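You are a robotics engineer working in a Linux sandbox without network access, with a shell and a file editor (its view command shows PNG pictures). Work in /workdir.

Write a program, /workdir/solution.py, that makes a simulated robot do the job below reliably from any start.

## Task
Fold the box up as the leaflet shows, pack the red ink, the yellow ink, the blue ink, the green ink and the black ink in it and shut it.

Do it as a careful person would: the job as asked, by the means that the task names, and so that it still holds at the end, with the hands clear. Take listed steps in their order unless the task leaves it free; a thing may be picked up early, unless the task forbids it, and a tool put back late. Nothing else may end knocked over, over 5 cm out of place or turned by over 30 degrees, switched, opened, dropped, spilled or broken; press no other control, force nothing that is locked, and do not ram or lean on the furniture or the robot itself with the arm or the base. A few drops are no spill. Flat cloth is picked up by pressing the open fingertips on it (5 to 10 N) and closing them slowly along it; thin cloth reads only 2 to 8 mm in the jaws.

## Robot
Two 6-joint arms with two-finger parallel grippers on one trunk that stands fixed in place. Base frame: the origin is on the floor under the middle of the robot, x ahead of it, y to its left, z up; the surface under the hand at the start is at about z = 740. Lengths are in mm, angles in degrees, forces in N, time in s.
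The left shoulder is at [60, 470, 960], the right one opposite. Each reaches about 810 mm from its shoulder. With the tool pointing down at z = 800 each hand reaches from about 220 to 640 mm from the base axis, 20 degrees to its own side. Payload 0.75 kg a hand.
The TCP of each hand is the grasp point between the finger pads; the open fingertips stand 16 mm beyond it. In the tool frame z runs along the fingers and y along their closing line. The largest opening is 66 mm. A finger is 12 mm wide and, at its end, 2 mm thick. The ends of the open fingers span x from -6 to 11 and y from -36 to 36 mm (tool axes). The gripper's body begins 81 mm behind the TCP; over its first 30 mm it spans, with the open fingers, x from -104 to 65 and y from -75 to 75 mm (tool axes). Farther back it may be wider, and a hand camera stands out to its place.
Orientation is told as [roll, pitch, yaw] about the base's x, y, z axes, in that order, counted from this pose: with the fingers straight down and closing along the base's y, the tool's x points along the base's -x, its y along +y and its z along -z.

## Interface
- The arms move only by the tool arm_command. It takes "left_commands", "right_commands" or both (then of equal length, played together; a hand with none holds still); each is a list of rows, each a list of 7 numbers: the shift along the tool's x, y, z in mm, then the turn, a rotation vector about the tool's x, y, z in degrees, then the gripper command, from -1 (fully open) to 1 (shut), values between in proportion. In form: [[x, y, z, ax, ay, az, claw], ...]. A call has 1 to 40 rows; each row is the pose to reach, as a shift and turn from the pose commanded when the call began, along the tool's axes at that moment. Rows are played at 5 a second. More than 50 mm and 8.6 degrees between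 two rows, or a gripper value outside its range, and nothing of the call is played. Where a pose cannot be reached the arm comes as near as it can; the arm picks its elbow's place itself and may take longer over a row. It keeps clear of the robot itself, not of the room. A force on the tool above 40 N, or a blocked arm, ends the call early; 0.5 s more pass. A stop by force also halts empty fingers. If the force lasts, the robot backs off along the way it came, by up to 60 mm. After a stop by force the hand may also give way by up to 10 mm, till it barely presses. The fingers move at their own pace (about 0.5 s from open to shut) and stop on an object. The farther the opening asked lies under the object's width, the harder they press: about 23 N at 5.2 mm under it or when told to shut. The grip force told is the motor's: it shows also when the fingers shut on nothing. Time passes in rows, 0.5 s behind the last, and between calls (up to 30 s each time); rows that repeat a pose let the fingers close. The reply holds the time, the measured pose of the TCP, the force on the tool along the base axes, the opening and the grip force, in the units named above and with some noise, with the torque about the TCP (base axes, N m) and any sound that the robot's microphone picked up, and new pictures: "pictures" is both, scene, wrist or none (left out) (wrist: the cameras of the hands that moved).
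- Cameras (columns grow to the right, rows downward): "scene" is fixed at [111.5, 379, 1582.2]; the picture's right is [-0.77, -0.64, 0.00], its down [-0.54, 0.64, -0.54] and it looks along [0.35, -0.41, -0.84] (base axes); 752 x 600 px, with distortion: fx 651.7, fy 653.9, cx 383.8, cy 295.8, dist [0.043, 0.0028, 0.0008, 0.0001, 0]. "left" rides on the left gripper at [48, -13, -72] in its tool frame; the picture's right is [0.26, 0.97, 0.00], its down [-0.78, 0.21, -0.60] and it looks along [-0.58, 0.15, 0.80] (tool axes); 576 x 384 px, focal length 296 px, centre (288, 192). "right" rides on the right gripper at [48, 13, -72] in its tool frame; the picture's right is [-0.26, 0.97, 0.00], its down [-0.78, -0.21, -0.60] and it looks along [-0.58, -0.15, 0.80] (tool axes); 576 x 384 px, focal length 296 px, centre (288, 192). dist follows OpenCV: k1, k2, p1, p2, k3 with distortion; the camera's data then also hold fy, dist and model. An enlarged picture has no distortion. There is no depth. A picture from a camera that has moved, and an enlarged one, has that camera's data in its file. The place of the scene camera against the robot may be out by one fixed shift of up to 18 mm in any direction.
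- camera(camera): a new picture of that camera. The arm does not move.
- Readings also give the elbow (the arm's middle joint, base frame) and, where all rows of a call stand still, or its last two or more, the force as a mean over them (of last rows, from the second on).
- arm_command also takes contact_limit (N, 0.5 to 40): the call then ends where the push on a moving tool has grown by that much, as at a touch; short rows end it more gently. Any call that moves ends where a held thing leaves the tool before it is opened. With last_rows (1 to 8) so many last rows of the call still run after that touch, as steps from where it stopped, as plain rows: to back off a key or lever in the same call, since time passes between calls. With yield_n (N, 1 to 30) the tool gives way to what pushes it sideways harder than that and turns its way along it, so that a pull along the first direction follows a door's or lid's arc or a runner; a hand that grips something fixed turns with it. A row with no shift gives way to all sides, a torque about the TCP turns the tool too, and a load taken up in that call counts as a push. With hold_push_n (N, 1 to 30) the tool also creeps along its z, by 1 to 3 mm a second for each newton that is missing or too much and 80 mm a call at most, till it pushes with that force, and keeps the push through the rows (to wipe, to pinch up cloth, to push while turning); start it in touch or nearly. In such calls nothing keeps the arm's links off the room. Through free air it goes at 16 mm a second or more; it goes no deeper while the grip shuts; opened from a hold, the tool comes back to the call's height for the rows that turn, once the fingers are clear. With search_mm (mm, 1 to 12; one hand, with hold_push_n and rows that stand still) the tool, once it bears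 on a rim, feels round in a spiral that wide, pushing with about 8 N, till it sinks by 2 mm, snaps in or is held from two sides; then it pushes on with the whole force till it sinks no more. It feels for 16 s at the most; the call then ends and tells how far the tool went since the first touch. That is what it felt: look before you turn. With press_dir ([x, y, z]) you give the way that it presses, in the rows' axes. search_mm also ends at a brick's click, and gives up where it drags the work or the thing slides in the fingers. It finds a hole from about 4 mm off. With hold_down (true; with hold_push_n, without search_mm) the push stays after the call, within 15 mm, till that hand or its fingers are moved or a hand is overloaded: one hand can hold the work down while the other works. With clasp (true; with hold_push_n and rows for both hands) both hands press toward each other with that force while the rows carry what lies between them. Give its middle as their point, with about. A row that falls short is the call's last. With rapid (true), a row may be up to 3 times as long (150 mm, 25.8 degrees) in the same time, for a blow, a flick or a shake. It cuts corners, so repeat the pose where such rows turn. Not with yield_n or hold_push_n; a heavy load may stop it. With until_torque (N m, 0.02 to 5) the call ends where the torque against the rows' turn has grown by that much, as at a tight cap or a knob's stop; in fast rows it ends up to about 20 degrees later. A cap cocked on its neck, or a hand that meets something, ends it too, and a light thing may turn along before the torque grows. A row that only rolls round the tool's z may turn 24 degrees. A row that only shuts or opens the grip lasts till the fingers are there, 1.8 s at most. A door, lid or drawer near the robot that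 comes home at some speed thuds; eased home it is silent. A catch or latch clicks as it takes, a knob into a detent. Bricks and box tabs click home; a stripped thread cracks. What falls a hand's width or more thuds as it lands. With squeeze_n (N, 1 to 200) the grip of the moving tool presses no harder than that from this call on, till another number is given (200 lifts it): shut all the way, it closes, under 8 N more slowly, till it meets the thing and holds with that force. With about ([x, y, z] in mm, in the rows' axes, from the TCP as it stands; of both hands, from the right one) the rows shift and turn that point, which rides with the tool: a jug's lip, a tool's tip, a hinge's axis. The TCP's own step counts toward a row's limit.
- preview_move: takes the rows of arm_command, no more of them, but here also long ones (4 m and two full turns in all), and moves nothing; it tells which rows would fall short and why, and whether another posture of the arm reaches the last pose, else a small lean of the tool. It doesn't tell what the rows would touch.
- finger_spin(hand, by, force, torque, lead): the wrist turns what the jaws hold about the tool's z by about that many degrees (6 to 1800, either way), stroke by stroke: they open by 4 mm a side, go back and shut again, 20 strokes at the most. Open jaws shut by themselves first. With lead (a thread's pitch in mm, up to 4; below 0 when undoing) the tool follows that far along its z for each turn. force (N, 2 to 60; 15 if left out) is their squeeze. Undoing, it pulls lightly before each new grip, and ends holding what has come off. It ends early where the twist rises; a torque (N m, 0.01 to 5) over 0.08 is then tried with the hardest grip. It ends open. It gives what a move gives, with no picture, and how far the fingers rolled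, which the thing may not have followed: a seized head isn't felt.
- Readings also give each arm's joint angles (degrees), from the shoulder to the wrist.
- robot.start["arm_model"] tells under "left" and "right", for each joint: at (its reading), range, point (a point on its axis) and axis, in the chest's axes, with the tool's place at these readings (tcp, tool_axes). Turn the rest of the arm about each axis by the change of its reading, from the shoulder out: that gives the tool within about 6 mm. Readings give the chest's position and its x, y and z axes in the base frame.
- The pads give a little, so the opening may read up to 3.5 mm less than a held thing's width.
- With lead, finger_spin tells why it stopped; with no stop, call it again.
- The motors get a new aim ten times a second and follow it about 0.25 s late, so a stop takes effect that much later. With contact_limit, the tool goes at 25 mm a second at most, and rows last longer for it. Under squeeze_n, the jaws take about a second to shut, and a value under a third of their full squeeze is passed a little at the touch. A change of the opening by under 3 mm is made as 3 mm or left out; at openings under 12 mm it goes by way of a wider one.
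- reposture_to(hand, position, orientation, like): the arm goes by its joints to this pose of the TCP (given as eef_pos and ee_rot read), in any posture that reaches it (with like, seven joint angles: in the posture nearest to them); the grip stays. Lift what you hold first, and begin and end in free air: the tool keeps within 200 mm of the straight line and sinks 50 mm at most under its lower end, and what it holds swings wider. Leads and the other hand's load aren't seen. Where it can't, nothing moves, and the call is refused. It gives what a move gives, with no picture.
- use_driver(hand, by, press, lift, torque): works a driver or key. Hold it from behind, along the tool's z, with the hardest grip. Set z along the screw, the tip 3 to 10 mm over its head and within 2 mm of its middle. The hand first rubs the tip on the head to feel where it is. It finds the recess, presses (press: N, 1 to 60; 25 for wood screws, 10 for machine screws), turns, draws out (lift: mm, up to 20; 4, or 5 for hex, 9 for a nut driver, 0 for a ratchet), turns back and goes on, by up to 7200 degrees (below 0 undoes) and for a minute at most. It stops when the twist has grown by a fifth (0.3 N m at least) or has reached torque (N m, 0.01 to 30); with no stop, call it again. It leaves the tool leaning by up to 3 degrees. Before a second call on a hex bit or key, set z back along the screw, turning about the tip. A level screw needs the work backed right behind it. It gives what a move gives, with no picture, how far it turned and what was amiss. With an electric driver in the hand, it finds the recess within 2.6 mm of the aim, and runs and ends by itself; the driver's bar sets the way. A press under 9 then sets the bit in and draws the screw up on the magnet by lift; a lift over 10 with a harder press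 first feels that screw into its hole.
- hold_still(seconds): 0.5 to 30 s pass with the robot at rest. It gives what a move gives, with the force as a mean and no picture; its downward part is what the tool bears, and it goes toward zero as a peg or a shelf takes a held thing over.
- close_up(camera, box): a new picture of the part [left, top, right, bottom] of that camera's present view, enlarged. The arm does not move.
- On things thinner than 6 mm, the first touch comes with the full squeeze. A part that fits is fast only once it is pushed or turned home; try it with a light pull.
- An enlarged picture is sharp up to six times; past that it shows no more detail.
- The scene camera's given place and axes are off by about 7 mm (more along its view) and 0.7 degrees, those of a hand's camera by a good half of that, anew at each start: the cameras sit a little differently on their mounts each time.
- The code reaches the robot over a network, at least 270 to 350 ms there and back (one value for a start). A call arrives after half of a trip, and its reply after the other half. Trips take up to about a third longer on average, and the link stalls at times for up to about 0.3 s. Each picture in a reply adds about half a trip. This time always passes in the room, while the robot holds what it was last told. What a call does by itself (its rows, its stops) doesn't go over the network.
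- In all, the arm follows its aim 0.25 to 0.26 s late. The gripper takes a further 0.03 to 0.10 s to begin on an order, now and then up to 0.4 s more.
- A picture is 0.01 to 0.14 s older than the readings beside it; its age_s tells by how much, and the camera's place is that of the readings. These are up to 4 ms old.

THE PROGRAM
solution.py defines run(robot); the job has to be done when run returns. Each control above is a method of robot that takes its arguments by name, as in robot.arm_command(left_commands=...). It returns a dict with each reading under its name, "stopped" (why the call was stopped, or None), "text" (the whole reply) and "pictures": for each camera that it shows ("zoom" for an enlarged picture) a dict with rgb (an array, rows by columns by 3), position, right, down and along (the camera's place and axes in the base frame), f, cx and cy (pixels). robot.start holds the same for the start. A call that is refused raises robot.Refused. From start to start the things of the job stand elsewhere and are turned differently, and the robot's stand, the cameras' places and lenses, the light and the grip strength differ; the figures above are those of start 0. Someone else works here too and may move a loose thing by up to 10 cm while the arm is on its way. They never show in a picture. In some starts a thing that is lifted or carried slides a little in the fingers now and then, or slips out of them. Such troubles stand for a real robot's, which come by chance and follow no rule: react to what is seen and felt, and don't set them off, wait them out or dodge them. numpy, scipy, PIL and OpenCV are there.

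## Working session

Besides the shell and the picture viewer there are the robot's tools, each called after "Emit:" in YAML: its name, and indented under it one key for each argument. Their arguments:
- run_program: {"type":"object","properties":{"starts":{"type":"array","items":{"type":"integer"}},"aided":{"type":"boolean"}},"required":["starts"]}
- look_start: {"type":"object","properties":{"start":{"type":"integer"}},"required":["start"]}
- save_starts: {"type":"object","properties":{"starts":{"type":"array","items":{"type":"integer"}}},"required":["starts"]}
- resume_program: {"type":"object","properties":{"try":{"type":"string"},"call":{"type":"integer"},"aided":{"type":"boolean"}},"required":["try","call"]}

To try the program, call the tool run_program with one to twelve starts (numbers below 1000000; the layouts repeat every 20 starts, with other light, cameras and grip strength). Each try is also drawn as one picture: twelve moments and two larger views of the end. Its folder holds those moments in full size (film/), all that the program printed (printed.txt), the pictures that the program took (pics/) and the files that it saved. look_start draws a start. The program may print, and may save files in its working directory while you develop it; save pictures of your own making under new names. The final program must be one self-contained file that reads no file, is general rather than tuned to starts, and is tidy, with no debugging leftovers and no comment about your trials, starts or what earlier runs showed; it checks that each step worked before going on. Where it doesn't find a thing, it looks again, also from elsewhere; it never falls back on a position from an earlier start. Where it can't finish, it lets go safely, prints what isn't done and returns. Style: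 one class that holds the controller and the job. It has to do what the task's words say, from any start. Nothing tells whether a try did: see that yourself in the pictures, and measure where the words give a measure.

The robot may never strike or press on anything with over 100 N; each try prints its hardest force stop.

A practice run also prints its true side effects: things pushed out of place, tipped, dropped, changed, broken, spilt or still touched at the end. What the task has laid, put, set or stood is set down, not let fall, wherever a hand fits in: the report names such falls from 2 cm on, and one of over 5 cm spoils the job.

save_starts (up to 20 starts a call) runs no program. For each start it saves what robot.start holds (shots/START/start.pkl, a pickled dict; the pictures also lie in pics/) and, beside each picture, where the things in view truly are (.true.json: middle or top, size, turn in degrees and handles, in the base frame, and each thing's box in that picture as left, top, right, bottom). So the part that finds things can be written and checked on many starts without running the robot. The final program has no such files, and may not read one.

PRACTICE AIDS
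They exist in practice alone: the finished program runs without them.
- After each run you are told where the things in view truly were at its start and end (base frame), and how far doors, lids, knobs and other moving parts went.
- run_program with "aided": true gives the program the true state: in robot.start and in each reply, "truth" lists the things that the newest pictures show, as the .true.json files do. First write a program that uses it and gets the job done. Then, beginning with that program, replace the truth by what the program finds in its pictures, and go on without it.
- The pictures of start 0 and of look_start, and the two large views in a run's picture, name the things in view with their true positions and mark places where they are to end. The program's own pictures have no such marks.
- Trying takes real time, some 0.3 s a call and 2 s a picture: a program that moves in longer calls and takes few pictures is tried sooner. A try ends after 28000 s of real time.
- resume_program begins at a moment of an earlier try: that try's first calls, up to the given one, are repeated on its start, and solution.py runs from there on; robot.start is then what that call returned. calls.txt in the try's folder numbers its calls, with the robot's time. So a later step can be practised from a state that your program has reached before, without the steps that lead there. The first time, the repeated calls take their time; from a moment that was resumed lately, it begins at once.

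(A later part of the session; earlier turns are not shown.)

Emit:
run_program:
  starts: [136,133,124,132,101,103,105,109,110,114,118,119]
  aided: true

```text
start 136: the program ran to its end; ended at 1442 s after 734 calls; force stops 0; side effects: none; picture: runs/063_start136/film.png
truly, at the start (base frame, mm): box middle [379.0, -236.0, 741.0], turned -158.0 degrees; red ink middle [466.0, 114.0, 750.0], turned -22.0 degrees; box inside top [379.0, -237.0, 743.0], turned -158.0 degrees; yellow ink middle [533.0, 113.0, 750.0], turned 91.0 degrees; blue ink middle [560.0, -121.0, 750.0], turned 25.0 degrees; green ink middle [424.0, -10.0, 750.0], turned 82.0 degrees; black ink middle [349.0, 105.0, 750.0], turned 144.0 degrees; box inner wall middle [323.0, -96.0, 741.0], turned to 0.0 degrees (shut 90.0, open 0.0); box wall top middle [333.0, -121.0, 741.0], turned to -0.0 degrees (shut 90.0, open 0.0); box front wall middle [343.0, -147.0, 741.0], turned to -0.0 degrees (shut 90.0, open 0.0); box right front ear middle [235.0, -188.0, 741.0], turned to -0.0 degrees (shut 90.0, open 0.0); box left front ear middle [450.0, -103.0, 741.0], turned to -0.0 degrees (shut 90.0, open 0.0); box right side middle [271.0, -278.0, 741.0], turned to 0.0 degrees (shut 90.0, open 0.0); box left side middle [486.0, -193.0, 741.0], turned to 0.0 degrees (shut 90.0, open 0.0); box back wall middle [414.0, -325.0, 741.0], turned to -0.0 degrees (shut 90.0, open 0.0); box right back ear middle [307.0, -367.0, 741.0], turned to 0.0 degrees (shut 90.0, open 0.0)
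truly, at the end (base frame, mm): box middle [358.0, -89.0, 741.0], turned 179.0 degrees; box inside top [358.0, -91.0, 743.0], turned 179.0 degrees; box back wall middle [357.0, -162.0, 766.0], turned to 87.4 degrees (shut 90.0, open 0.0); box right back ear middle [293.0, -157.0, 766.0], turned to 89.4 degrees (shut 90.0, open 0.0); box left back ear middle [422.0, -159.0, 766.0], turned to 89.4 degrees (shut 90.0, open 0.0); box lid middle [358.0, -96.0, 788.0], turned to 94.0 degrees (shut 90.0, open 0.0); box right lid wing middle [271.0, -92.0, 770.0], turned to 87.8 degrees (shut 90.0, open 0.0); box right side middle [267.0, -88.0, 766.0], turned to 89.6 degrees (shut 90.0, open 0.0); box left lid wing middle [446.0, -95.0, 770.0], turned to 88.8 degrees (shut 90.0, open 0.0); box left side middle [450.0, -91.0, 766.0], turned to 89.6 degrees (shut 90.0, open 0.0)
truly, parts that move: box inner wall turns from 90 (shut) to 0 (open) degrees: 0 at the start, 0 to 108.3 on the way, 98.8 at the end; box wall top turns from 90 (shut) to 0 (open) degrees: -0 at the start, -0.3 to 98.1 on the way, 80.2 at the end; box front wall turns from 90 (shut) to 0 (open) degrees: -0 at the start, -0.1 to 90.5 on the way, 89.5 at the end; box right front ear turns from 90 (shut) to 0 (open) degrees: -0 at the start, -11.3 to 143.1 on the way, 89.6 at the end; box left front ear turns from 90 (shut) to 0 (open) degrees: -0 at the start, -6.5 to 145.9 on the way, 89.6 at the end; box right side turns from 90 (shut) to 0 (open) degrees: 0 at the start, 0 to 140 on the way, 89.6 at the end; box left side turns from 90 (shut) to 0 (open) degrees: 0 at the start, 0 to 137.7 on the way, 89.6 at the end; box back wall turns from 90 (shut) to 0 (open) degrees: -0 at the start, -0.7 to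 90.5 on the way, 87.4 at the end
END t1442 734

start 133: the program ran to its end; ended at 1352 s after 694 calls; force stops 0; side effects: none; picture: runs/063_start133/film.png
truly, at the start (base frame, mm): box middle [318.0, -250.0, 741.0], turned -177.0 degrees; red ink middle [367.0, -19.0, 750.0], turned -31.0 degrees; yellow ink middle [461.0, -28.0, 750.0], turned -13.0 degrees; blue ink middle [462.0, 100.0, 750.0], turned -64.0 degrees; green ink middle [601.0, -33.0, 750.0], turned -180.0 degrees; black ink middle [347.0, 57.0, 750.0], turned 3.0 degrees; box left side middle [433.0, -243.0, 741.0], turned to 0.0 degrees (shut 90.0, open 0.0); box front wall middle [312.0, -154.0, 741.0], turned to -0.0 degrees (shut 90.0, open 0.0); box left front ear middle [427.0, -146.0, 741.0], turned to -0.0 degrees (shut 90.0, open 0.0); box wall top middle [311.0, -127.0, 741.0], turned to -0.0 degrees (shut 90.0, open 0.0); box back wall middle [323.0, -345.0, 741.0], turned to -0.0 degrees (shut 90.0, open 0.0); box left back ear middle [438.0, -338.0, 741.0], turned to 0.0 degrees (shut 90.0, open 0.0); box inner wall middle [309.0, -100.0, 741.0], turned to 0.0 degrees (shut 90.0, open 0.0); box right side middle [202.0, -257.0, 741.0], turned to 0.0 degrees (shut 90.0, open 0.0); box right front ear middle [197.0, -159.0, 741.0], turned to -0.0 degrees (shut 90.0, open 0.0); box right back ear middle [208.0, -352.0, 741.0], turned to 0.0 degrees (shut 90.0, open 0.0)
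truly, at the end (base frame, mm): box middle [371.0, -80.0, 741.0], turned -179.0 degrees; box back wall middle [373.0, -153.0, 766.0], turned to 87.3 degrees (shut 90.0, open 0.0); box right back ear middle [308.0, -150.0, 766.0], turned to 89.4 degrees (shut 90.0, open 0.0); box leaflet middle [659.0, -296.0, 873.0], turned -85.0 degrees; box lid middle [371.0, -88.0, 789.0], turned to 92.7 degrees (shut 90.0, open 0.0); box right lid wing middle [284.0, -86.0, 771.0], turned to 87.7 degrees (shut 90.0, open 0.0); box right side middle [280.0, -82.0, 766.0], turned to 89.5 degrees (shut 90.0, open 0.0); box left lid wing middle [459.0, -83.0, 771.0], turned to 88.9 degrees (shut 90.0, open 0.0); box left side middle [463.0, -79.0, 766.0], turned to 89.5 degrees (shut 90.0, open 0.0)
truly, parts that move: box left side turns from 90 (shut) to 0 (open) degrees: 0 at the start, 0 to 137.7 on the way, 89.5 at the end; box front wall turns from 90 (shut) to 0 (open) degrees: -0 at the start, -0.5 to 90.5 on the way, 89.5 at the end; box left front ear turns from 90 (shut) to 0 (open) degrees: -0 at the start, -6.7 to 143.7 on the way, 89.6 at the end; box wall top turns from 90 (shut) to 0 (open) degrees: -0 at the start, -0.3 to 97.7 on the way, 81 at the end; box back wall turns from 90 (shut) to 0 (open) degrees: -0 at the start, -0.7 to 90.5 on the way, 87.3 at the end; box left back ear turns from 90 (shut) to 0 (open) degrees: 0 at the start, -6.6 to 153.5 on the way, 89.4 at the end; box inner wall turns from 90 (shut) to 0 (open) degrees: 0 at the start, 0 to 109 on the way, 98 at the end; box right side turns from 90 (shut) to 0 (open) degrees: 0 at the start, 0 to 136.7 on the way, 89.5 at the end
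END t1352 694

start 124: the program ran to its end; ended at 1527 s after 775 calls; force stops 2, the hardest at 40 N; side effects: none; picture: runs/063_start124/film.png
truly, at the start (base frame, mm): box middle [429.0, -182.0, 741.0], turned 179.0 degrees; red ink middle [392.0, 164.0, 750.0], turned 130.0 degrees; box inside top [429.0, -184.0, 743.0], turned 179.0 degrees; yellow ink middle [282.0, 188.0, 750.0], turned 66.0 degrees; blue ink middle [524.0, 110.0, 750.0], turned -58.0 degrees; green ink middle [303.0, 55.0, 750.0], turned 103.0 degrees; black ink middle [390.0, 72.0, 750.0], turned -116.0 degrees; box right front ear middle [315.0, -83.0, 741.0], turned to -0.0 degrees (shut 90.0, open 0.0); box right side middle [314.0, -181.0, 741.0], turned to 0.0 degrees (shut 90.0, open 0.0); box front wall middle [431.0, -86.0, 741.0], turned to -0.0 degrees (shut 90.0, open 0.0); box wall top middle [431.0, -59.0, 741.0], turned to -0.0 degrees (shut 90.0, open 0.0); box inner wall middle [431.0, -32.0, 741.0], turned to 0.0 degrees (shut 90.0, open 0.0); box right back ear middle [313.0, -276.0, 741.0], turned to 0.0 degrees (shut 90.0, open 0.0); box back wall middle [428.0, -278.0, 741.0], turned to -0.0 degrees (shut 90.0, open 0.0); box left front ear middle [546.0, -86.0, 741.0], turned to -0.0 degrees (shut 90.0, open 0.0); box right lid wing middle [322.0, -370.0, 741.0], turned to 0.0 degrees (shut 90.0, open 0.0)
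truly, at the end (base frame, mm): box middle [367.0, -72.0, 741.0], turned 179.0 degrees; box inside top [367.0, -74.0, 743.0], turned 179.0 degrees; box back wall middle [366.0, -145.0, 766.0], turned to 87.5 degrees (shut 90.0, open 0.0); box right back ear middle [302.0, -140.0, 766.0], turned to 89.4 degrees (shut 90.0, open 0.0); box lid middle [367.0, -79.0, 787.0], turned to 95.0 degrees (shut 90.0, open 0.0); box right lid wing middle [280.0, -76.0, 768.0], turned to 87.8 degrees (shut 90.0, open 0.0); box right side middle [276.0, -71.0, 766.0], turned to 89.7 degrees (shut 90.0, open 0.0); box left lid wing middle [455.0, -79.0, 768.0], turned to 88.4 degrees (shut 90.0, open 0.0)
truly, parts that move: box right front ear turns from 90 (shut) to 0 (open) degrees: -0 at the start, -9.7 to 142.4 on the way, 89.6 at the end; box right side turns from 90 (shut) to 0 (open) degrees: 0 at the start, 0 to 139.2 on the way, 89.7 at the end; box front wall turns from 90 (shut) to 0 (open) degrees: -0 at the start, -0.1 to 90.5 on the way, 89.5 at the end; box wall top turns from 90 (shut) to 0 (open) degrees: -0 at the start, -0.5 to 97.8 on the way, 80.5 at the end; box inner wall turns from 90 (shut) to 0 (open) degrees: 0 at the start, -0.5 to 107.5 on the way, 98.5 at the end; box right back ear turns from 90 (shut) to 0 (open) degrees: 0 at the start, -9.6 to 151.5 on the way, 89.4 at the end; box back wall turns from 90 (shut) to 0 (open) degrees: -0 at the start, -0.7 to 90.5 on the way, 87.5 at the end; box left front ear turns from 90 (shut) to 0 (open) degrees: -0 at the start, -6.5 to 145.7 on the way, 89.6 at the end
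Trying to pack the red ink: the red ink was missed
Trying to pack the black ink: stopped in row 5 (left hand): the held thing left the tool; the commanded pose is now the measured one
END t1527 775

start 132: the program ran to its end; ended at 1372 s after 698 calls; force stops 0; side effects: none; picture: runs/063_start132/film.png
truly, at the start (base frame, mm): box middle [410.0, -173.0, 741.0], turned 166.0 degrees; red ink middle [271.0, 24.0, 750.0], turned -178.0 degrees; box inside top [409.0, -174.0, 743.0], turned 166.0 degrees; yellow ink middle [565.0, 95.0, 750.0], turned -107.0 degrees; blue ink middle [279.0, 118.0, 750.0], turned 151.0 degrees; green ink middle [289.0, 195.0, 750.0], turned -119.0 degrees; black ink middle [390.0, 164.0, 750.0], turned -66.0 degrees; box front wall middle [433.0, -80.0, 741.0], turned to -0.0 degrees (shut 90.0, open 0.0); box right side middle [298.0, -144.0, 741.0], turned to 0.0 degrees (shut 90.0, open 0.0); box wall top middle [440.0, -53.0, 741.0], turned to -0.0 degrees (shut 90.0, open 0.0); box back wall middle [386.0, -266.0, 741.0], turned to -0.0 degrees (shut 90.0, open 0.0); box right front ear middle [321.0, -50.0, 741.0], turned to -0.0 degrees (shut 90.0, open 0.0); box inner wall middle [446.0, -27.0, 741.0], turned to 0.0 degrees (shut 90.0, open 0.0); box left side middle [522.0, -201.0, 741.0], turned to 0.0 degrees (shut 90.0, open 0.0); box right back ear middle [275.0, -237.0, 741.0], turned to 0.0 degrees (shut 90.0, open 0.0); box left front ear middle [546.0, -106.0, 741.0], turned to -0.0 degrees (shut 90.0, open 0.0)
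truly, at the end (base frame, mm): box middle [367.0, -74.0, 741.0], turned -179.0 degrees; box inside top [367.0, -76.0, 743.0], turned -179.0 degrees; box back wall middle [368.0, -147.0, 766.0], turned to 87.5 degrees (shut 90.0, open 0.0); box right back ear middle [303.0, -143.0, 766.0], turned to 89.4 degrees (shut 90.0, open 0.0); box left back ear middle [433.0, -142.0, 766.0], turned to 89.4 degrees (shut 90.0, open 0.0); box lid middle [367.0, -81.0, 787.0], turned to 94.5 degrees (shut 90.0, open 0.0); box right lid wing middle [280.0, -80.0, 769.0], turned to 87.8 degrees (shut 90.0, open 0.0); box right side middle [276.0, -75.0, 766.0], turned to 89.6 degrees (shut 90.0, open 0.0); box left lid wing middle [455.0, -78.0, 769.0], turned to 88.9 degrees (shut 90.0, open 0.0)
truly, parts that move: box front wall turns from 90 (shut) to 0 (open) degrees: -0 at the start, -0.2 to 90.5 on the way, 89.5 at the end; box right side turns from 90 (shut) to 0 (open) degrees: 0 at the start, 0 to 141.6 on the way, 89.6 at the end; box wall top turns from 90 (shut) to 0 (open) degrees: -0 at the start, -0.6 to 97.6 on the way, 82 at the end; box back wall turns from 90 (shut) to 0 (open) degrees: -0 at the start, -0.8 to 90.5 on the way, 87.5 at the end; box right front ear turns from 90 (shut) to 0 (open) degrees: -0 at the start, -14.8 to 141.2 on the way, 89.6 at the end; box inner wall turns from 90 (shut) to 0 (open) degrees: 0 at the start, -0.4 to 108.1 on the way, 97.1 at the end; box left side turns from 90 (shut) to 0 (open) degrees: 0 at the start, 0 to 137.9 on the way, 89.6 at the end; box right back ear turns from 90 (shut) to 0 (open) degrees: 0 at the start, -14.8 to 153.6 on the way, 89.4 at the end
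END t1372 698

start 101: the program ran to its end; ended at 1293 s after 655 calls; force stops 0; side effects: none; picture: runs/063_start101/film.png
truly, at the start (base frame, mm): box middle [423.0, -106.0, 741.0], turned 172.0 degrees; red ink middle [642.0, 124.0, 750.0], turned 53.0 degrees; box inside top [423.0, -108.0, 743.0], turned 172.0 degrees; yellow ink middle [303.0, 217.0, 750.0], turned -44.0 degrees; blue ink middle [568.0, 130.0, 750.0], turned -56.0 degrees; green ink middle [318.0, 143.0, 750.0], turned 23.0 degrees; black ink middle [478.0, 125.0, 750.0], turned 89.0 degrees; box back wall middle [410.0, -201.0, 741.0], turned to -0.0 degrees (shut 90.0, open 0.0); box right back ear middle [295.0, -185.0, 741.0], turned to 0.0 degrees (shut 90.0, open 0.0); box right side middle [308.0, -90.0, 741.0], turned to 0.0 degrees (shut 90.0, open 0.0); box lid middle [397.0, -291.0, 741.0], turned to -0.0 degrees (shut 90.0, open 0.0); box front wall middle [436.0, -12.0, 741.0], turned to -0.0 degrees (shut 90.0, open 0.0); box left back ear middle [524.0, -217.0, 741.0], turned to 0.0 degrees (shut 90.0, open 0.0); box left side middle [537.0, -122.0, 741.0], turned to 0.0 degrees (shut 90.0, open 0.0); box right lid wing middle [293.0, -279.0, 741.0], turned to 0.0 degrees (shut 90.0, open 0.0); box right front ear middle [322.0, 6.0, 741.0], turned to -0.0 degrees (shut 90.0, open 0.0)
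truly, at the end (base frame, mm): box middle [351.0, -79.0, 741.0], turned -179.0 degrees; box inside top [351.0, -81.0, 743.0], turned -179.0 degrees; box back wall middle [352.0, -152.0, 766.0], turned to 87.5 degrees (shut 90.0, open 0.0); box right back ear middle [287.0, -149.0, 766.0], turned to 89.6 degrees (shut 90.0, open 0.0); box lid middle [351.0, -86.0, 787.0], turned to 94.7 degrees (shut 90.0, open 0.0); box right lid wing middle [263.0, -86.0, 769.0], turned to 87.8 degrees (shut 90.0, open 0.0); box right side middle [259.0, -81.0, 766.0], turned to 89.6 degrees (shut 90.0, open 0.0); box left lid wing middle [438.0, -82.0, 769.0], turned to 87.9 degrees (shut 90.0, open 0.0); box left side middle [442.0, -77.0, 766.0], turned to 89.6 degrees (shut 90.0, open 0.0)
truly, parts that move: box back wall turns from 90 (shut) to 0 (open) degrees: -0 at the start, -0.7 to 90.5 on the way, 87.5 at the end; box right back ear turns from 90 (shut) to 0 (open) degrees: 0 at the start, -7.4 to 152.6 on the way, 89.6 at the end; box right side turns from 90 (shut) to 0 (open) degrees: 0 at the start, 0 to 138.1 on the way, 89.6 at the end; box lid turns from 90 (shut) to 0 (open) degrees: -0 at the start, -11 to 94.7 on the way, 94.7 at the end; box front wall turns from 90 (shut) to 0 (open) degrees: -0 at the start, -0.2 to 90.5 on the way, 89.5 at the end; box left back ear turns from 90 (shut) to 0 (open) degrees: 0 at the start, -6.5 to 152.7 on the way, 89.6 at the end; box left side turns from 90 (shut) to 0 (open) degrees: 0 at the start, 0 to 137.6 on the way, 89.6 at the end; box right lid wing turns from 90 (shut) to 0 (open) degrees: 0 at the start, -0.4 to 143.7 on the way, 87.8 at the end
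END t1292 655

start 103: the program ran to its end; ended at 1406 s after 740 calls; force stops 0; side effects: none; picture: runs/063_start103/film.png
truly, at the start (base frame, mm): box middle [431.0, -184.0, 741.0], turned -163.0 degrees; red ink middle [371.0, 74.0, 750.0], turned 139.0 degrees; box inside top [432.0, -186.0, 743.0], turned -163.0 degrees; yellow ink middle [386.0, 175.0, 750.0], turned -137.0 degrees; blue ink middle [466.0, 150.0, 750.0], turned -139.0 degrees; green ink middle [492.0, 45.0, 750.0], turned -49.0 degrees; black ink middle [607.0, 144.0, 750.0], turned 89.0 degrees; box right front ear middle [292.0, -124.0, 741.0], turned to -0.0 degrees (shut 90.0, open 0.0); box front wall middle [403.0, -92.0, 741.0], turned to -0.0 degrees (shut 90.0, open 0.0); box wall top middle [395.0, -66.0, 741.0], turned to -0.0 degrees (shut 90.0, open 0.0); box inner wall middle [387.0, -40.0, 741.0], turned to 0.0 degrees (shut 90.0, open 0.0); box right side middle [321.0, -218.0, 741.0], turned to 0.0 degrees (shut 90.0, open 0.0); box left front ear middle [513.0, -57.0, 741.0], turned to -0.0 degrees (shut 90.0, open 0.0); box right back ear middle [349.0, -309.0, 741.0], turned to 0.0 degrees (shut 90.0, open 0.0); box back wall middle [459.0, -276.0, 741.0], turned to -0.0 degrees (shut 90.0, open 0.0); box left side middle [542.0, -150.0, 741.0], turned to 0.0 degrees (shut 90.0, open 0.0)
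truly, at the end (base frame, mm): box middle [376.0, -70.0, 741.0], turned -177.0 degrees; box inside top [376.0, -72.0, 743.0], turned -177.0 degrees; box back wall middle [379.0, -143.0, 766.0], turned to 87.5 degrees (shut 90.0, open 0.0); box right back ear middle [315.0, -142.0, 766.0], turned to 89.4 degrees (shut 90.0, open 0.0); box lid middle [376.0, -77.0, 787.0], turned to 94.8 degrees (shut 90.0, open 0.0); box right lid wing middle [289.0, -79.0, 769.0], turned to 87.8 degrees (shut 90.0, open 0.0); box right side middle [285.0, -74.0, 766.0], turned to 89.7 degrees (shut 90.0, open 0.0)
truly, parts that move: box right front ear turns from 90 (shut) to 0 (open) degrees: -0 at the start, -12.5 to 143.6 on the way, 89.6 at the end; box front wall turns from 90 (shut) to 0 (open) degrees: -0 at the start, -0.1 to 90.5 on the way, 89.5 at the end; box wall top turns from 90 (shut) to 0 (open) degrees: -0 at the start, -0.3 to 97.8 on the way, 81.6 at the end; box inner wall turns from 90 (shut) to 0 (open) degrees: 0 at the start, 0 to 108.4 on the way, 97.5 at the end; box right side turns from 90 (shut) to 0 (open) degrees: 0 at the start, 0 to 140.5 on the way, 89.7 at the end; box left front ear turns from 90 (shut) to 0 (open) degrees: -0 at the start, -6 to 145.8 on the way, 89.6 at the end; box right back ear turns from 90 (shut) to 0 (open) degrees: 0 at the start, -12.5 to 151.4 on the way, 89.4 at the end; box back wall turns from 90 (shut) to 0 (open) degrees: -0 at the start, -0.8 to 90.5 on the way, 87.5 at the end
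END t1406 740

start 105: the program ran to its end; ended at 1596 s after 814 calls; force stops 0; side effects: none; picture: runs/063_start105/film.png
truly, at the start (base frame, mm): box middle [466.0, -205.0, 741.0], turned 173.0 degrees; red ink middle [316.0, 10.0, 750.0], turned -113.0 degrees; box inside top [466.0, -207.0, 743.0], turned 173.0 degrees; yellow ink middle [635.0, 45.0, 750.0], turned 78.0 degrees; blue ink middle [423.0, 27.0, 750.0], turned -112.0 degrees; green ink middle [360.0, 119.0, 750.0], turned -123.0 degrees; black ink middle [519.0, 69.0, 750.0], turned 98.0 degrees; box right side middle [352.0, -191.0, 741.0], turned to 0.0 degrees (shut 90.0, open 0.0); box right back ear middle [340.0, -285.0, 741.0], turned to 0.0 degrees (shut 90.0, open 0.0); box back wall middle [455.0, -300.0, 741.0], turned to -0.0 degrees (shut 90.0, open 0.0); box right front ear middle [364.0, -94.0, 741.0], turned to -0.0 degrees (shut 90.0, open 0.0); box right lid wing middle [339.0, -380.0, 741.0], turned to 0.0 degrees (shut 90.0, open 0.0); box front wall middle [478.0, -110.0, 741.0], turned to -0.0 degrees (shut 90.0, open 0.0); box lid middle [444.0, -390.0, 741.0], turned to -0.0 degrees (shut 90.0, open 0.0); box wall top middle [481.0, -83.0, 741.0], turned to -0.0 degrees (shut 90.0, open 0.0); box inner wall middle [485.0, -56.0, 741.0], turned to 0.0 degrees (shut 90.0, open 0.0)
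truly, at the end (base frame, mm): box middle [362.0, -63.0, 741.0], turned 180.0 degrees; box inside top [362.0, -64.0, 743.0], turned 180.0 degrees; box back wall middle [361.0, -135.0, 766.0], turned to 87.5 degrees (shut 90.0, open 0.0); box right back ear middle [297.0, -131.0, 766.0], turned to 89.4 degrees (shut 90.0, open 0.0); box left back ear middle [426.0, -131.0, 766.0], turned to 89.6 degrees (shut 90.0, open 0.0); box lid middle [362.0, -70.0, 787.0], turned to 94.7 degrees (shut 90.0, open 0.0); box right lid wing middle [274.0, -67.0, 769.0], turned to 87.8 degrees (shut 90.0, open 0.0); box right side middle [270.0, -62.0, 766.0], turned to 89.6 degrees (shut 90.0, open 0.0)
truly, parts that move: box right side turns from 90 (shut) to 0 (open) degrees: 0 at the start, 0 to 143.1 on the way, 89.6 at the end; box right back ear turns from 90 (shut) to 0 (open) degrees: 0 at the start, -19.5 to 152.9 on the way, 89.4 at the end; box back wall turns from 90 (shut) to 0 (open) degrees: -0 at the start, -0.8 to 90.5 on the way, 87.5 at the end; box right front ear turns from 90 (shut) to 0 (open) degrees: -0 at the start, -19.5 to 140.4 on the way, 89.6 at the end; box right lid wing turns from 90 (shut) to 0 (open) degrees: 0 at the start, 0 to 143.4 on the way, 87.8 at the end; box front wall turns from 90 (shut) to 0 (open) degrees: -0 at the start, -0.1 to 90.5 on the way, 89.5 at the end; box lid turns from 90 (shut) to 0 (open) degrees: -0 at the start, -11 to 94.7 on the way, 94.7 at the end; box wall top turns from 90 (shut) to 0 (open) degrees: -0 at the start, -0.3 to 97.7 on the way, 81.4 at the end
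Trying to pack the red ink: the box is not seen well enough
END t1596 814

start 109: the program ran to its end; ended at 1383 s after 748 calls; force stops 0; side effects: none; picture: runs/063_start109/film.png
truly, at the start (base frame, mm): box middle [436.0, -200.0, 741.0], turned -164.0 degrees; red ink middle [318.0, 92.0, 750.0], turned -92.0 degrees; box inside top [437.0, -201.0, 743.0], turned -164.0 degrees; yellow ink middle [375.0, 18.0, 750.0], turned -112.0 degrees; blue ink middle [501.0, 179.0, 750.0], turned -119.0 degrees; green ink middle [392.0, 104.0, 750.0], turned -10.0 degrees; black ink middle [520.0, 98.0, 750.0], turned -48.0 degrees; box right front ear middle [299.0, -137.0, 741.0], turned to -0.0 degrees (shut 90.0, open 0.0); box front wall middle [410.0, -108.0, 741.0], turned to -0.0 degrees (shut 90.0, open 0.0); box wall top middle [403.0, -81.0, 741.0], turned to -0.0 degrees (shut 90.0, open 0.0); box inner wall middle [396.0, -55.0, 741.0], turned to 0.0 degrees (shut 90.0, open 0.0); box right side middle [325.0, -231.0, 741.0], turned to 0.0 degrees (shut 90.0, open 0.0); box left front ear middle [521.0, -75.0, 741.0], turned to -0.0 degrees (shut 90.0, open 0.0); box right back ear middle [351.0, -323.0, 741.0], turned to 0.0 degrees (shut 90.0, open 0.0); box back wall middle [462.0, -292.0, 741.0], turned to -0.0 degrees (shut 90.0, open 0.0); box left side middle [548.0, -169.0, 741.0], turned to 0.0 degrees (shut 90.0, open 0.0)
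truly, at the end (base frame, mm): box middle [370.0, -76.0, 741.0], turned -180.0 degrees; box inside top [370.0, -78.0, 743.0], turned -180.0 degrees; box back wall middle [370.0, -149.0, 766.0], turned to 87.6 degrees (shut 90.0, open 0.0); box right back ear middle [305.0, -145.0, 766.0], turned to 89.7 degrees (shut 90.0, open 0.0); box lid middle [370.0, -83.0, 786.0], turned to 95.2 degrees (shut 90.0, open 0.0); box right lid wing middle [282.0, -82.0, 768.0], turned to 87.8 degrees (shut 90.0, open 0.0); box right side middle [278.0, -77.0, 766.0], turned to 89.7 degrees (shut 90.0, open 0.0); box left lid wing middle [457.0, -81.0, 768.0], turned to 87.8 degrees (shut 90.0, open 0.0); box left side middle [461.0, -76.0, 766.0], turned to 89.7 degrees (shut 90.0, open 0.0)
truly, parts that move: box right front ear turns from 90 (shut) to 0 (open) degrees: -0 at the start, -4.7 to 142.1 on the way, 89.6 at the end; box front wall turns from 90 (shut) to 0 (open) degrees: -0 at the start, -0.1 to 90.6 on the way, 89.5 at the end; box wall top turns from 90 (shut) to 0 (open) degrees: -0 at the start, -0.3 to 98.4 on the way, 81.4 at the end; box inner wall turns from 90 (shut) to 0 (open) degrees: 0 at the start, 0 to 108.2 on the way, 97.7 at the end; box right side turns from 90 (shut) to 0 (open) degrees: 0 at the start, 0 to 136.8 on the way, 89.7 at the end; box left front ear turns from 90 (shut) to 0 (open) degrees: -0 at the start, -5.9 to 142.8 on the way, 89.6 at the end; box right back ear turns from 90 (shut) to 0 (open) degrees: 0 at the start, -4.7 to 151.5 on the way, 89.7 at the end; box back wall turns from 90 (shut) to 0 (open) degrees: -0 at the start, -0.6 to 90.5 on the way, 87.6 at the end
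Trying to put the yellow ink aside: the yellow ink was missed
END t1383 748

start 110: the program ran to its end; ended at 1314 s after 670 calls; force stops 0; side effects: none; picture: runs/063_start110/film.png
truly, at the start (base frame, mm): box middle [437.0, -61.0, 741.0], turned 175.0 degrees; red ink middle [583.0, 153.0, 750.0], turned -115.0 degrees; box inside top [437.0, -63.0, 743.0], turned 175.0 degrees; yellow ink middle [396.0, 236.0, 750.0], turned -108.0 degrees; blue ink middle [318.0, 212.0, 750.0], turned 33.0 degrees; green ink middle [345.0, 116.0, 750.0], turned 12.0 degrees; black ink middle [516.0, 154.0, 750.0], turned 85.0 degrees; box right side middle [322.0, -51.0, 741.0], turned to 0.0 degrees (shut 90.0, open 0.0); box right back ear middle [313.0, -145.0, 741.0], turned to 0.0 degrees (shut 90.0, open 0.0); box right front ear middle [331.0, 46.0, 741.0], turned to -0.0 degrees (shut 90.0, open 0.0); box back wall middle [428.0, -157.0, 741.0], turned to -0.0 degrees (shut 90.0, open 0.0); box right lid wing middle [315.0, -240.0, 741.0], turned to 0.0 degrees (shut 90.0, open 0.0); box front wall middle [446.0, 34.0, 741.0], turned to -0.0 degrees (shut 90.0, open 0.0); box wall top middle [448.0, 62.0, 741.0], turned to -0.0 degrees (shut 90.0, open 0.0); box lid middle [420.0, -247.0, 741.0], turned to -0.0 degrees (shut 90.0, open 0.0); box inner wall middle [451.0, 88.0, 741.0], turned to 0.0 degrees (shut 90.0, open 0.0)
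truly, at the end (base frame, mm): box middle [370.0, -80.0, 741.0], turned 179.0 degrees; box inside top [370.0, -82.0, 743.0], turned 179.0 degrees; box back wall middle [369.0, -153.0, 766.0], turned to 87.5 degrees (shut 90.0, open 0.0); box right back ear middle [305.0, -148.0, 766.0], turned to 89.4 degrees (shut 90.0, open 0.0); box left back ear middle [434.0, -149.0, 766.0], turned to 89.4 degrees (shut 90.0, open 0.0); box lid middle [370.0, -87.0, 787.0], turned to 94.6 degrees (shut 90.0, open 0.0); box right lid wing middle [282.0, -84.0, 769.0], turned to 87.8 degrees (shut 90.0, open 0.0); box right side middle [278.0, -79.0, 766.0], turned to 89.6 degrees (shut 90.0, open 0.0); box left lid wing middle [458.0, -86.0, 769.0], turned to 88.4 degrees (shut 90.0, open 0.0); box left side middle [462.0, -81.0, 766.0], turned to 89.6 degrees (shut 90.0, open 0.0)
truly, parts that move: box right side turns from 90 (shut) to 0 (open) degrees: 0 at the start, 0 to 138.4 on the way, 89.6 at the end; box right back ear turns from 90 (shut) to 0 (open) degrees: 0 at the start, -7.9 to 152.8 on the way, 89.4 at the end; box right front ear turns from 90 (shut) to 0 (open) degrees: -0 at the start, -8 to 141.8 on the way, 89.6 at the end; box back wall turns from 90 (shut) to 0 (open) degrees: -0 at the start, -0.8 to 90.5 on the way, 87.5 at the end; box right lid wing turns from 90 (shut) to 0 (open) degrees: 0 at the start, 0 to 143.1 on the way, 87.8 at the end; box front wall turns from 90 (shut) to 0 (open) degrees: -0 at the start, -0.1 to 90.5 on the way, 89.5 at the end; box wall top turns from 90 (shut) to 0 (open) degrees: -0 at the start, -0.4 to 97.8 on the way, 81.8 at the end; box lid turns from 90 (shut) to 0 (open) degrees: -0 at the start, -13.2 to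 94.6 on the way, 94.6 at the end
END t1314 670

start 114: the program ran to its end; ended at 1273 s after 675 calls; force stops 0; side effects: none; picture: runs/063_start114/film.png
truly, at the start (base frame, mm): box middle [419.0, -255.0, 741.0], turned 160.0 degrees; red ink middle [440.0, 166.0, 750.0], turned 45.0 degrees; box inside top [419.0, -256.0, 743.0], turned 160.0 degrees; yellow ink middle [312.0, 152.0, 750.0], turned -12.0 degrees; blue ink middle [446.0, 59.0, 750.0], turned 54.0 degrees; green ink middle [593.0, 135.0, 750.0], turned 21.0 degrees; black ink middle [333.0, 57.0, 750.0], turned 27.0 degrees; box right front ear middle [345.0, -123.0, 741.0], turned to -0.0 degrees (shut 90.0, open 0.0); box right side middle [311.0, -215.0, 741.0], turned to 0.0 degrees (shut 90.0, open 0.0); box front wall middle [452.0, -165.0, 741.0], turned to -0.0 degrees (shut 90.0, open 0.0); box wall top middle [462.0, -139.0, 741.0], turned to -0.0 degrees (shut 90.0, open 0.0); box inner wall middle [471.0, -114.0, 741.0], turned to -0.0 degrees (shut 90.0, open 0.0); box right back ear middle [278.0, -304.0, 741.0], turned to 0.0 degrees (shut 90.0, open 0.0); box back wall middle [386.0, -345.0, 741.0], turned to -0.0 degrees (shut 90.0, open 0.0); box left front ear middle [561.0, -203.0, 741.0], turned to -0.0 degrees (shut 90.0, open 0.0); box left side middle [528.0, -295.0, 741.0], turned to 0.0 degrees (shut 90.0, open 0.0)
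truly, at the end (base frame, mm): box middle [368.0, -79.0, 741.0], turned -180.0 degrees; box inside top [368.0, -81.0, 743.0], turned -180.0 degrees; box back wall middle [369.0, -152.0, 766.0], turned to 87.5 degrees (shut 90.0, open 0.0); box right back ear middle [304.0, -148.0, 766.0], turned to 89.6 degrees (shut 90.0, open 0.0); box lid middle [368.0, -86.0, 787.0], turned to 94.7 degrees (shut 90.0, open 0.0); box right lid wing middle [280.0, -85.0, 769.0], turned to 87.8 degrees (shut 90.0, open 0.0); box right side middle [276.0, -80.0, 766.0], turned to 89.6 degrees (shut 90.0, open 0.0); box left lid wing middle [456.0, -84.0, 769.0], turned to 88.1 degrees (shut 90.0, open 0.0); box left side middle [460.0, -79.0, 766.0], turned to 89.6 degrees (shut 90.0, open 0.0)
truly, parts that move: box right front ear turns from 90 (shut) to 0 (open) degrees: -0 at the start, -22.5 to 140.6 on the way, 89.6 at the end; box right side turns from 90 (shut) to 0 (open) degrees: 0 at the start, 0 to 144.2 on the way, 89.6 at the end; box front wall turns from 90 (shut) to 0 (open) degrees: -0 at the start, -0.3 to 90.5 on the way, 89.5 at the end; box wall top turns from 90 (shut) to 0 (open) degrees: -0 at the start, -0.8 to 97.7 on the way, 81.5 at the end; box inner wall turns from 90 (shut) to 0 (open) degrees: -0 at the start, -0.4 to 108.8 on the way, 97.6 at the end; box right back ear turns from 90 (shut) to 0 (open) degrees: 0 at the start, -22.5 to 151.7 on the way, 89.6 at the end; box back wall turns from 90 (shut) to 0 (open) degrees: -0 at the start, -0.7 to 90.5 on the way, 87.5 at the end; box left front ear turns from 90 (shut) to 0 (open) degrees: -0 at the start, -6.9 to 143.1 on the way, 89.6 at the end
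END t1273 675

start 118: the program ran to its end; ended at 1287 s after 673 calls; force stops 0; side effects: none; picture: runs/063_start118/film.png
truly, at the start (base frame, mm): box middle [467.0, -172.0, 741.0], turned -176.0 degrees; red ink middle [310.0, 20.0, 750.0], turned 36.0 degrees; box inside top [467.0, -174.0, 743.0], turned -176.0 degrees; yellow ink middle [587.0, 37.0, 750.0], turned -153.0 degrees; blue ink middle [462.0, 80.0, 750.0], turned -41.0 degrees; green ink middle [410.0, 166.0, 750.0], turned 78.0 degrees; black ink middle [319.0, 94.0, 750.0], turned 93.0 degrees; box right side middle [352.0, -180.0, 741.0], turned to 0.0 degrees (shut 90.0, open 0.0); box right front ear middle [346.0, -82.0, 741.0], turned to -0.0 degrees (shut 90.0, open 0.0); box right back ear middle [358.0, -275.0, 741.0], turned to 0.0 degrees (shut 90.0, open 0.0); box front wall middle [461.0, -77.0, 741.0], turned to -0.0 degrees (shut 90.0, open 0.0); box inner wall middle [458.0, -22.0, 741.0], turned to 0.0 degrees (shut 90.0, open 0.0); box wall top middle [459.0, -49.0, 741.0], turned to -0.0 degrees (shut 90.0, open 0.0); box back wall middle [474.0, -268.0, 741.0], turned to -0.0 degrees (shut 90.0, open 0.0); box right lid wing middle [375.0, -368.0, 741.0], turned to 0.0 degrees (shut 90.0, open 0.0); box lid middle [479.0, -358.0, 741.0], turned to -0.0 degrees (shut 90.0, open 0.0)
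truly, at the end (base frame, mm): box middle [370.0, -71.0, 741.0], turned -178.0 degrees; box inside top [370.0, -72.0, 743.0], turned -178.0 degrees; box back wall middle [372.0, -143.0, 766.0], turned to 87.5 degrees (shut 90.0, open 0.0); box right back ear middle [308.0, -141.0, 766.0], turned to 89.4 degrees (shut 90.0, open 0.0); box lid middle [370.0, -78.0, 787.0], turned to 94.6 degrees (shut 90.0, open 0.0); box right lid wing middle [283.0, -78.0, 769.0], turned to 87.9 degrees (shut 90.0, open 0.0); box right side middle [278.0, -74.0, 766.0], turned to 89.6 degrees (shut 90.0, open 0.0); box left lid wing middle [458.0, -73.0, 769.0], turned to 87.8 degrees (shut 90.0, open 0.0)
truly, parts that move: box right side turns from 90 (shut) to 0 (open) degrees: 0 at the start, 0 to 136.1 on the way, 89.6 at the end; box right front ear turns from 90 (shut) to 0 (open) degrees: -0 at the start, -3.4 to 143.9 on the way, 89.6 at the end; box right back ear turns from 90 (shut) to 0 (open) degrees: 0 at the start, -3.3 to 151.7 on the way, 89.4 at the end; box front wall turns from 90 (shut) to 0 (open) degrees: -0 at the start, -0.2 to 90.4 on the way, 89.5 at the end; box inner wall turns from 90 (shut) to 0 (open) degrees: 0 at the start, 0 to 108.5 on the way, 96.9 at the end; box wall top turns from 90 (shut) to 0 (open) degrees: -0 at the start, -0.3 to 97.9 on the way, 82.1 at the end; box back wall turns from 90 (shut) to 0 (open) degrees: -0 at the start, -0.7 to 90.5 on the way, 87.5 at the end; box right lid wing turns from 90 (shut) to 0 (open) degrees: 0 at the start, -0.3 to 147.4 on the way, 87.9 at the end
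END t1286 673

start 119: the program ran to its end; ended at 1499 s after 768 calls; force stops 0; side effects: none; picture: runs/063_start119/film.png
truly, at the start (base frame, mm): box middle [395.0, -249.0, 741.0], turned 148.0 degrees; red ink middle [504.0, 146.0, 750.0], turned -26.0 degrees; box inside top [394.0, -250.0, 743.0], turned 148.0 degrees; yellow ink middle [341.0, 79.0, 750.0], turned -69.0 degrees; blue ink middle [448.0, 7.0, 750.0], turned 58.0 degrees; green ink middle [300.0, 179.0, 750.0], turned -94.0 degrees; black ink middle [524.0, -29.0, 750.0], turned -118.0 degrees; box right side middle [296.0, -188.0, 741.0], turned to 0.0 degrees (shut 90.0, open 0.0); box right front ear middle [347.0, -105.0, 741.0], turned to -0.0 degrees (shut 90.0, open 0.0); box front wall middle [445.0, -167.0, 741.0], turned to -0.0 degrees (shut 90.0, open 0.0); box right back ear middle [246.0, -269.0, 741.0], turned to 0.0 degrees (shut 90.0, open 0.0); box wall top middle [459.0, -144.0, 741.0], turned to -0.0 degrees (shut 90.0, open 0.0); box inner wall middle [473.0, -121.0, 741.0], turned to -0.0 degrees (shut 90.0, open 0.0); box back wall middle [344.0, -330.0, 741.0], turned to -0.0 degrees (shut 90.0, open 0.0); box right lid wing middle [206.0, -355.0, 741.0], turned to 0.0 degrees (shut 90.0, open 0.0); box left side middle [493.0, -309.0, 741.0], turned to 0.0 degrees (shut 90.0, open 0.0)
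truly, at the end (base frame, mm): box middle [365.0, -77.0, 741.0], turned -180.0 degrees; box inside top [365.0, -79.0, 743.0], turned -180.0 degrees; box back wall middle [366.0, -150.0, 766.0], turned to 87.5 degrees (shut 90.0, open 0.0); box right back ear middle [301.0, -146.0, 766.0], turned to 89.4 degrees (shut 90.0, open 0.0); box lid middle [365.0, -84.0, 787.0], turned to 95.0 degrees (shut 90.0, open 0.0); box right lid wing middle [278.0, -82.0, 768.0], turned to 87.8 degrees (shut 90.0, open 0.0); box right side middle [274.0, -77.0, 766.0], turned to 89.7 degrees (shut 90.0, open 0.0); box left lid wing middle [453.0, -82.0, 768.0], turned to 88.2 degrees (shut 90.0, open 0.0)
truly, parts that move: box right side turns from 90 (shut) to 0 (open) degrees: 0 at the start, 0 to 142.9 on the way, 89.7 at the end; box right front ear turns from 90 (shut) to 0 (open) degrees: -0 at the start, -18.8 to 142.8 on the way, 89.6 at the end; box front wall turns from 90 (shut) to 0 (open) degrees: -0 at the start, -0.4 to 90.6 on the way, 89.5 at the end; box right back ear turns from 90 (shut) to 0 (open) degrees: 0 at the start, -18.8 to 152.9 on the way, 89.4 at the end; box wall top turns from 90 (shut) to 0 (open) degrees: -0 at the start, -0.3 to 98.4 on the way, 81.7 at the end; box inner wall turns from 90 (shut) to 0 (open) degrees: -0 at the start, -0 to 108.3 on the way, 97.4 at the end; box back wall turns from 90 (shut) to 0 (open) degrees: -0 at the start, -0.7 to 90.5 on the way, 87.5 at the end; box right lid wing turns from 90 (shut) to 0 (open) degrees: 0 at the start, -0.3 to 143.5 on the way, 87.8 at the end
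END t1499 768
```

```bash
cd /workdir; cp -r dev/parts dev/parts_v9; for d in runs/063_*; do echo -n "${d: -3}: "; grep "^==" $d/trace.txt | cut -d' ' -f4- | sort | uniq -c | awk '$1>1' | tr -s ' \n' ' '; echo; done; grep -H -B4 -A3 "Trying\|thud\|topped" runs/063_*/trace.txt | cut -c15-18,28-200
```

```text
101:  2 raise the front wall 
103:  2 raise the front wall 
105:  2 pack the red ink 2 raise the front wall 2 stand the near side up 
109:  2 put the yellow ink aside 
110:  2 raise the front wall 
114:  2 raise the front wall 
118:  2 raise the front wall 
119:  2 raise the front wall 
124:  2 find the box again 2 pack the black ink 2 pack the red ink 2 raise the front wall 2 roll the front wall in till it clicks 
132:  2 raise the front wall 
133:  2 raise the front wall 
136:  2 raise the front wall 
105/-   631 VISION q0.56 (367 -95 180) bw:43 flap:84 e(0 16 -1) nbe+22 bw+43 flap+13 fbe-65 | flap=71
105/-== 631 t1256 pack the red ink
105/-   636 VISION q0.73 (363 -78 180)  e(-0 12 -1) nbe-82 bw+19 lid-14 fbe+22 | bw=29
105/-   646 VISION q0.51 (364 -80 180)  e(-0 13 -0) nbe-82 bw+22 lid-18 fbe+19 | 
105/:Trying to pack the red ink: the box is not seen well enough
105/-== 646 t1283 find the box again
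105/-   662 see q0.86 (365 -67 180) bw:32 lid:-6 flap:74 nbe:91 nW:87 fbe:92 fW:87 e(-0 0 -0) lid-6 | 
105/-   664 inks red[308  64]e2 yellow[639  41]e0 blue[428  51]e1 green[365 116]e3 black[523  65]e1

109/-== 54 t114 put the yellow ink aside
109/-   54 carry yellow left 10.0 [372.5  17.1 746.5] [438.   50.  746.5] [ 0. -0. -1.]
109/-   58 inks yellow[373  17]e1 black[517  98]e2
109/-   60 took [   0 -227    4] F [-2  6  2]  d(0 0 0) op0/26
109/:Trying to put the yellow ink aside: the yellow ink was missed
109/-== 60 t125 find the box again
109/-   76 see q0.77 (435 -202 196)  e(0 1 0)  | 
109/-   78 inks red[315  91]e2

124/-== 424 t845 roll the front wall in till it clicks
124/-   431 VISION q0.94 (341 -106 182)  e(1 0 1) wt+30 iw-33 | 
124/-   440 VISION q0.95 (341 -106 182)  e(1 1 1) wt+28 iw-32 | 
124/-   442 rolled [ 50 -61  42] F [  7 -13  20] nfe=90 ns=87 fw=80 wt=54 iw=61 fs=92 d(-1 -1 -1) op41/1
124/:   ! 444 ['stopped in row 8 (left hand): the force on the tool passed its limit at 40 N (the readings are from after the ']
124/-   449 pinched [ 50 -66  26] F [  5 -14   6] fw=89 wt=76 iw=94 ffe=90 d(-2 4 -2) op13/27
124/-   451 wiped 10 [ 49 -65  25] F [-1  8 36] wt=72 iw=98 d(-2 4 -2) op12/26
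124/-   453 wiped 16 [ 49 -66  25] F [ 6 -9 38]  d(-2 4 -2) op12/26
124/:   ! 454 ['stopped in row 1 (left hand): the force on the tool passed its limit at 40 N (the readings are from after the ']
124/-   459 pinched [ 51 -67  22] F [  4 -14   4] iw=101 d(-3 3 -2) op12/24
124/-   461 wiped 10 [ 50 -67  19] F [-1  5 29] wt=69 iw=105 d(-3 3 -2) op12/22
124/-   463 wiped 16 [ 50 -68  15] F [ 0  1 29] wt=75 d(-3 3 -2) op8/33

124/-   562 VISION q0.89 (364 -73 180)  e(2 1 -0) fbe-90 | 
124/-   562 carry red left 8.2 [386.9 165.2 746.9] [ 321.6 -101.6  749.9] [ 0.3 -0.2 -0.9]
124/-   566 inks red[389 164]e1 blue[524 111]e2
124/-   568 took [ -24 -239    6] F [ 6 -6  2]  d(-2 -1 0) op0/23
124/:Trying to pack the red ink: the red ink was missed
124/-== 568 t1148 find the box again
124/-   584 VISION q0.86 (364 -73 180) bw:27 lid:-3 flap:74 nbe:90 nW:85 fW:88 e(1 0 -0) fbe-90 | 
124/-   586 inks yellow[277 189]e4 blue[520 111]e3 green[300  53]e3 black[385  72]e3

124/-== 684 t1352 pack the black ink
124/-   684 carry black left 0.3 [387.2  71.5 746.9] [363.9 -73.4 749.9] [ 0.1 -0.1 -1. ]
124/-   690 inks black[386  72]e2
124/-   692 took [ -21 -143    7] F [0 0 6]  d(-1 -0 -0) op40/34
124/:   ! 693 ['stopped in row 5 (left hand): the held thing left the tool; the commanded pose is now the measured one']
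124/:Trying to pack the black ink: stopped in row 5 (left hand): the held thing left the tool; the commanded pose is now the measured one
124/-== 693 t1375 find the box again
124/-   709 VISION q0.90 (364 -73 180) bw:27 lid:-3 flap:75 nbe:90 nW:85 fW:88 e(1 0 -0) fbe-90 | 
124/-   711 inks red[ 322 -100]e1 yellow[ 404 -100]e1 blue[322 -45]e1 green[404 -48]e2 black[383  74]e3
```

```bash
cd /workdir; ./cmp 63 'back ear' 'be:' 90 | awk '{print $1,$8,$9,$14,$15,$16,$17}' | paste - - ; ./cmp 63 'shut the lid' 'down|lid:' 100
```

```text
101: nbe:89 ns:66 nbe=90   	101: fbe:90 fs:67 fbe=90   
103: nbe:88 ns:67 nbe=90   	103: fbe:91 fs:67 fbe=90   
105: nbe:87 ns:70 nbe=90   	105: fbe:90 fs:67 fbe=90   
109: nbe:88 ns:67 nbe=89   	109: fbe:89 fs:68 fs=68 fbe=90  
110: nbe:90 ns:67 nbe=90   	110: fbe:90 fs:69 fbe=90   
114: nbe:88 ns:68 nbe=90   	114: fbe:89 fs:68 fbe=90   
118: nbe:88 ns:65 ns=67 nbe=90  	118: fbe:90 fs:68 fbe=90 fs=68  
119: nbe:89 ns:69 nbe=90   	119: fbe:89 fs:66 fs=66 fbe=89  
124: nbe:88 ns:68 nbe=90   	124: fbe:91 fs:67 fbe=90 fs=67  
132: nbe:89 ns:69 nbe=91   	132: fbe:88 fs:69 fbe=88   
133: nbe:87 ns:68 ns=68 nbe=89  	133: fbe:91 fs:67 fs=68 fbe=91  
136: nbe:88 ns:67 nbe=89   	136: fbe:90 fs:67 fbe=90   
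101: 635 down [-1 51 29] F [ 4  4 10] lid=94 flap=86 d(0 -2 -1) op65/2
101: 643 see q0.89 (353 -74 182) lid:100 e(2 -2 1) bw-7 lid+5 | 
103: 720 down [-1 50 29] F [5 4 9] lid=95 flap=85 d(1 0 0) op63/3
103: 728 VISION q0.89 (370 -72 182) lid:97 e(-0 -1 -1) fbe-89 | 
105: 794 down [ 1 50 29] F [ 3  4 10] bw=88 lid=94 flap=86 d(-1 -0 0) op64/2
105: 802 see q0.88 (365 -68 179) lid:90 e(0 1 -1)  | 
109: 728 down [ 1 51 29] F [ 6  6 12] lid=95 flap=85 d(-1 -1 -1) op64/3
109: 736 see q0.87 (367 -77 181) lid:98 e(2 0 1)  | 
110: 650 down [ 0 51 28] F [4 3 9] lid=93 flap=86 d(0 -1 -0) op64/2
110: 658 see q0.90 (366 -79 180) lid:96 e(1 0 1) fbe-11 | 
114: 655 down [ 0 50 29] F [5 4 8] lid=93 flap=87 d(-0 0 -0) op64/2
114: 663 see q0.90 (367 -82 180) lid:93 e(-1 1 0)  | 
118: 653 down [ 1 49 29] F [4 3 9] lid=93 flap=87 d(0 1 1) op64/2
118: 661 see q0.91 (368 -74 182) lid:96 e(0 -2 -0)  | 
119: 748 down [ 0 52 29] F [ 5  5 10] lid=95 flap=85 d(1 -2 -0) op64/2
119: 756 see q0.93 (370 -78 180) lid:91 e(-1 1 0)  | 
124: 755 down [ 1 50 29] F [6 4 9] flap=86 lid=94 d(-1 -1 -1) op64/2
124: 763 VISION q0.92 (364 -74 180) lid:91 e(1 2 1) fbe-89 | 
132: 678 down [ 0 52 28] F [4 3 9] flap=86 lid=94 d(-1 -2 -1) op64/2
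132: 686 see q0.91 (367 -75 181) lid:89 e(1 1 0) lid-6 | 
133: 674 down [-2 50 29] F [ 4  3 10] lid=92 flap=88 d(1 0 -0) op64/3
133: 682 see q0.97 (367 -82 181) lid:91 e(-1 2 -0)  | bw=87
136: 714 down [ 2 51 29] F [3 4 9] bw=88 lid=94 flap=86 d(-3 0 -1) op65/2
136: 722 see q0.87 (366 -86 180) lid:87 e(1 3 1) lid-7 | 
```

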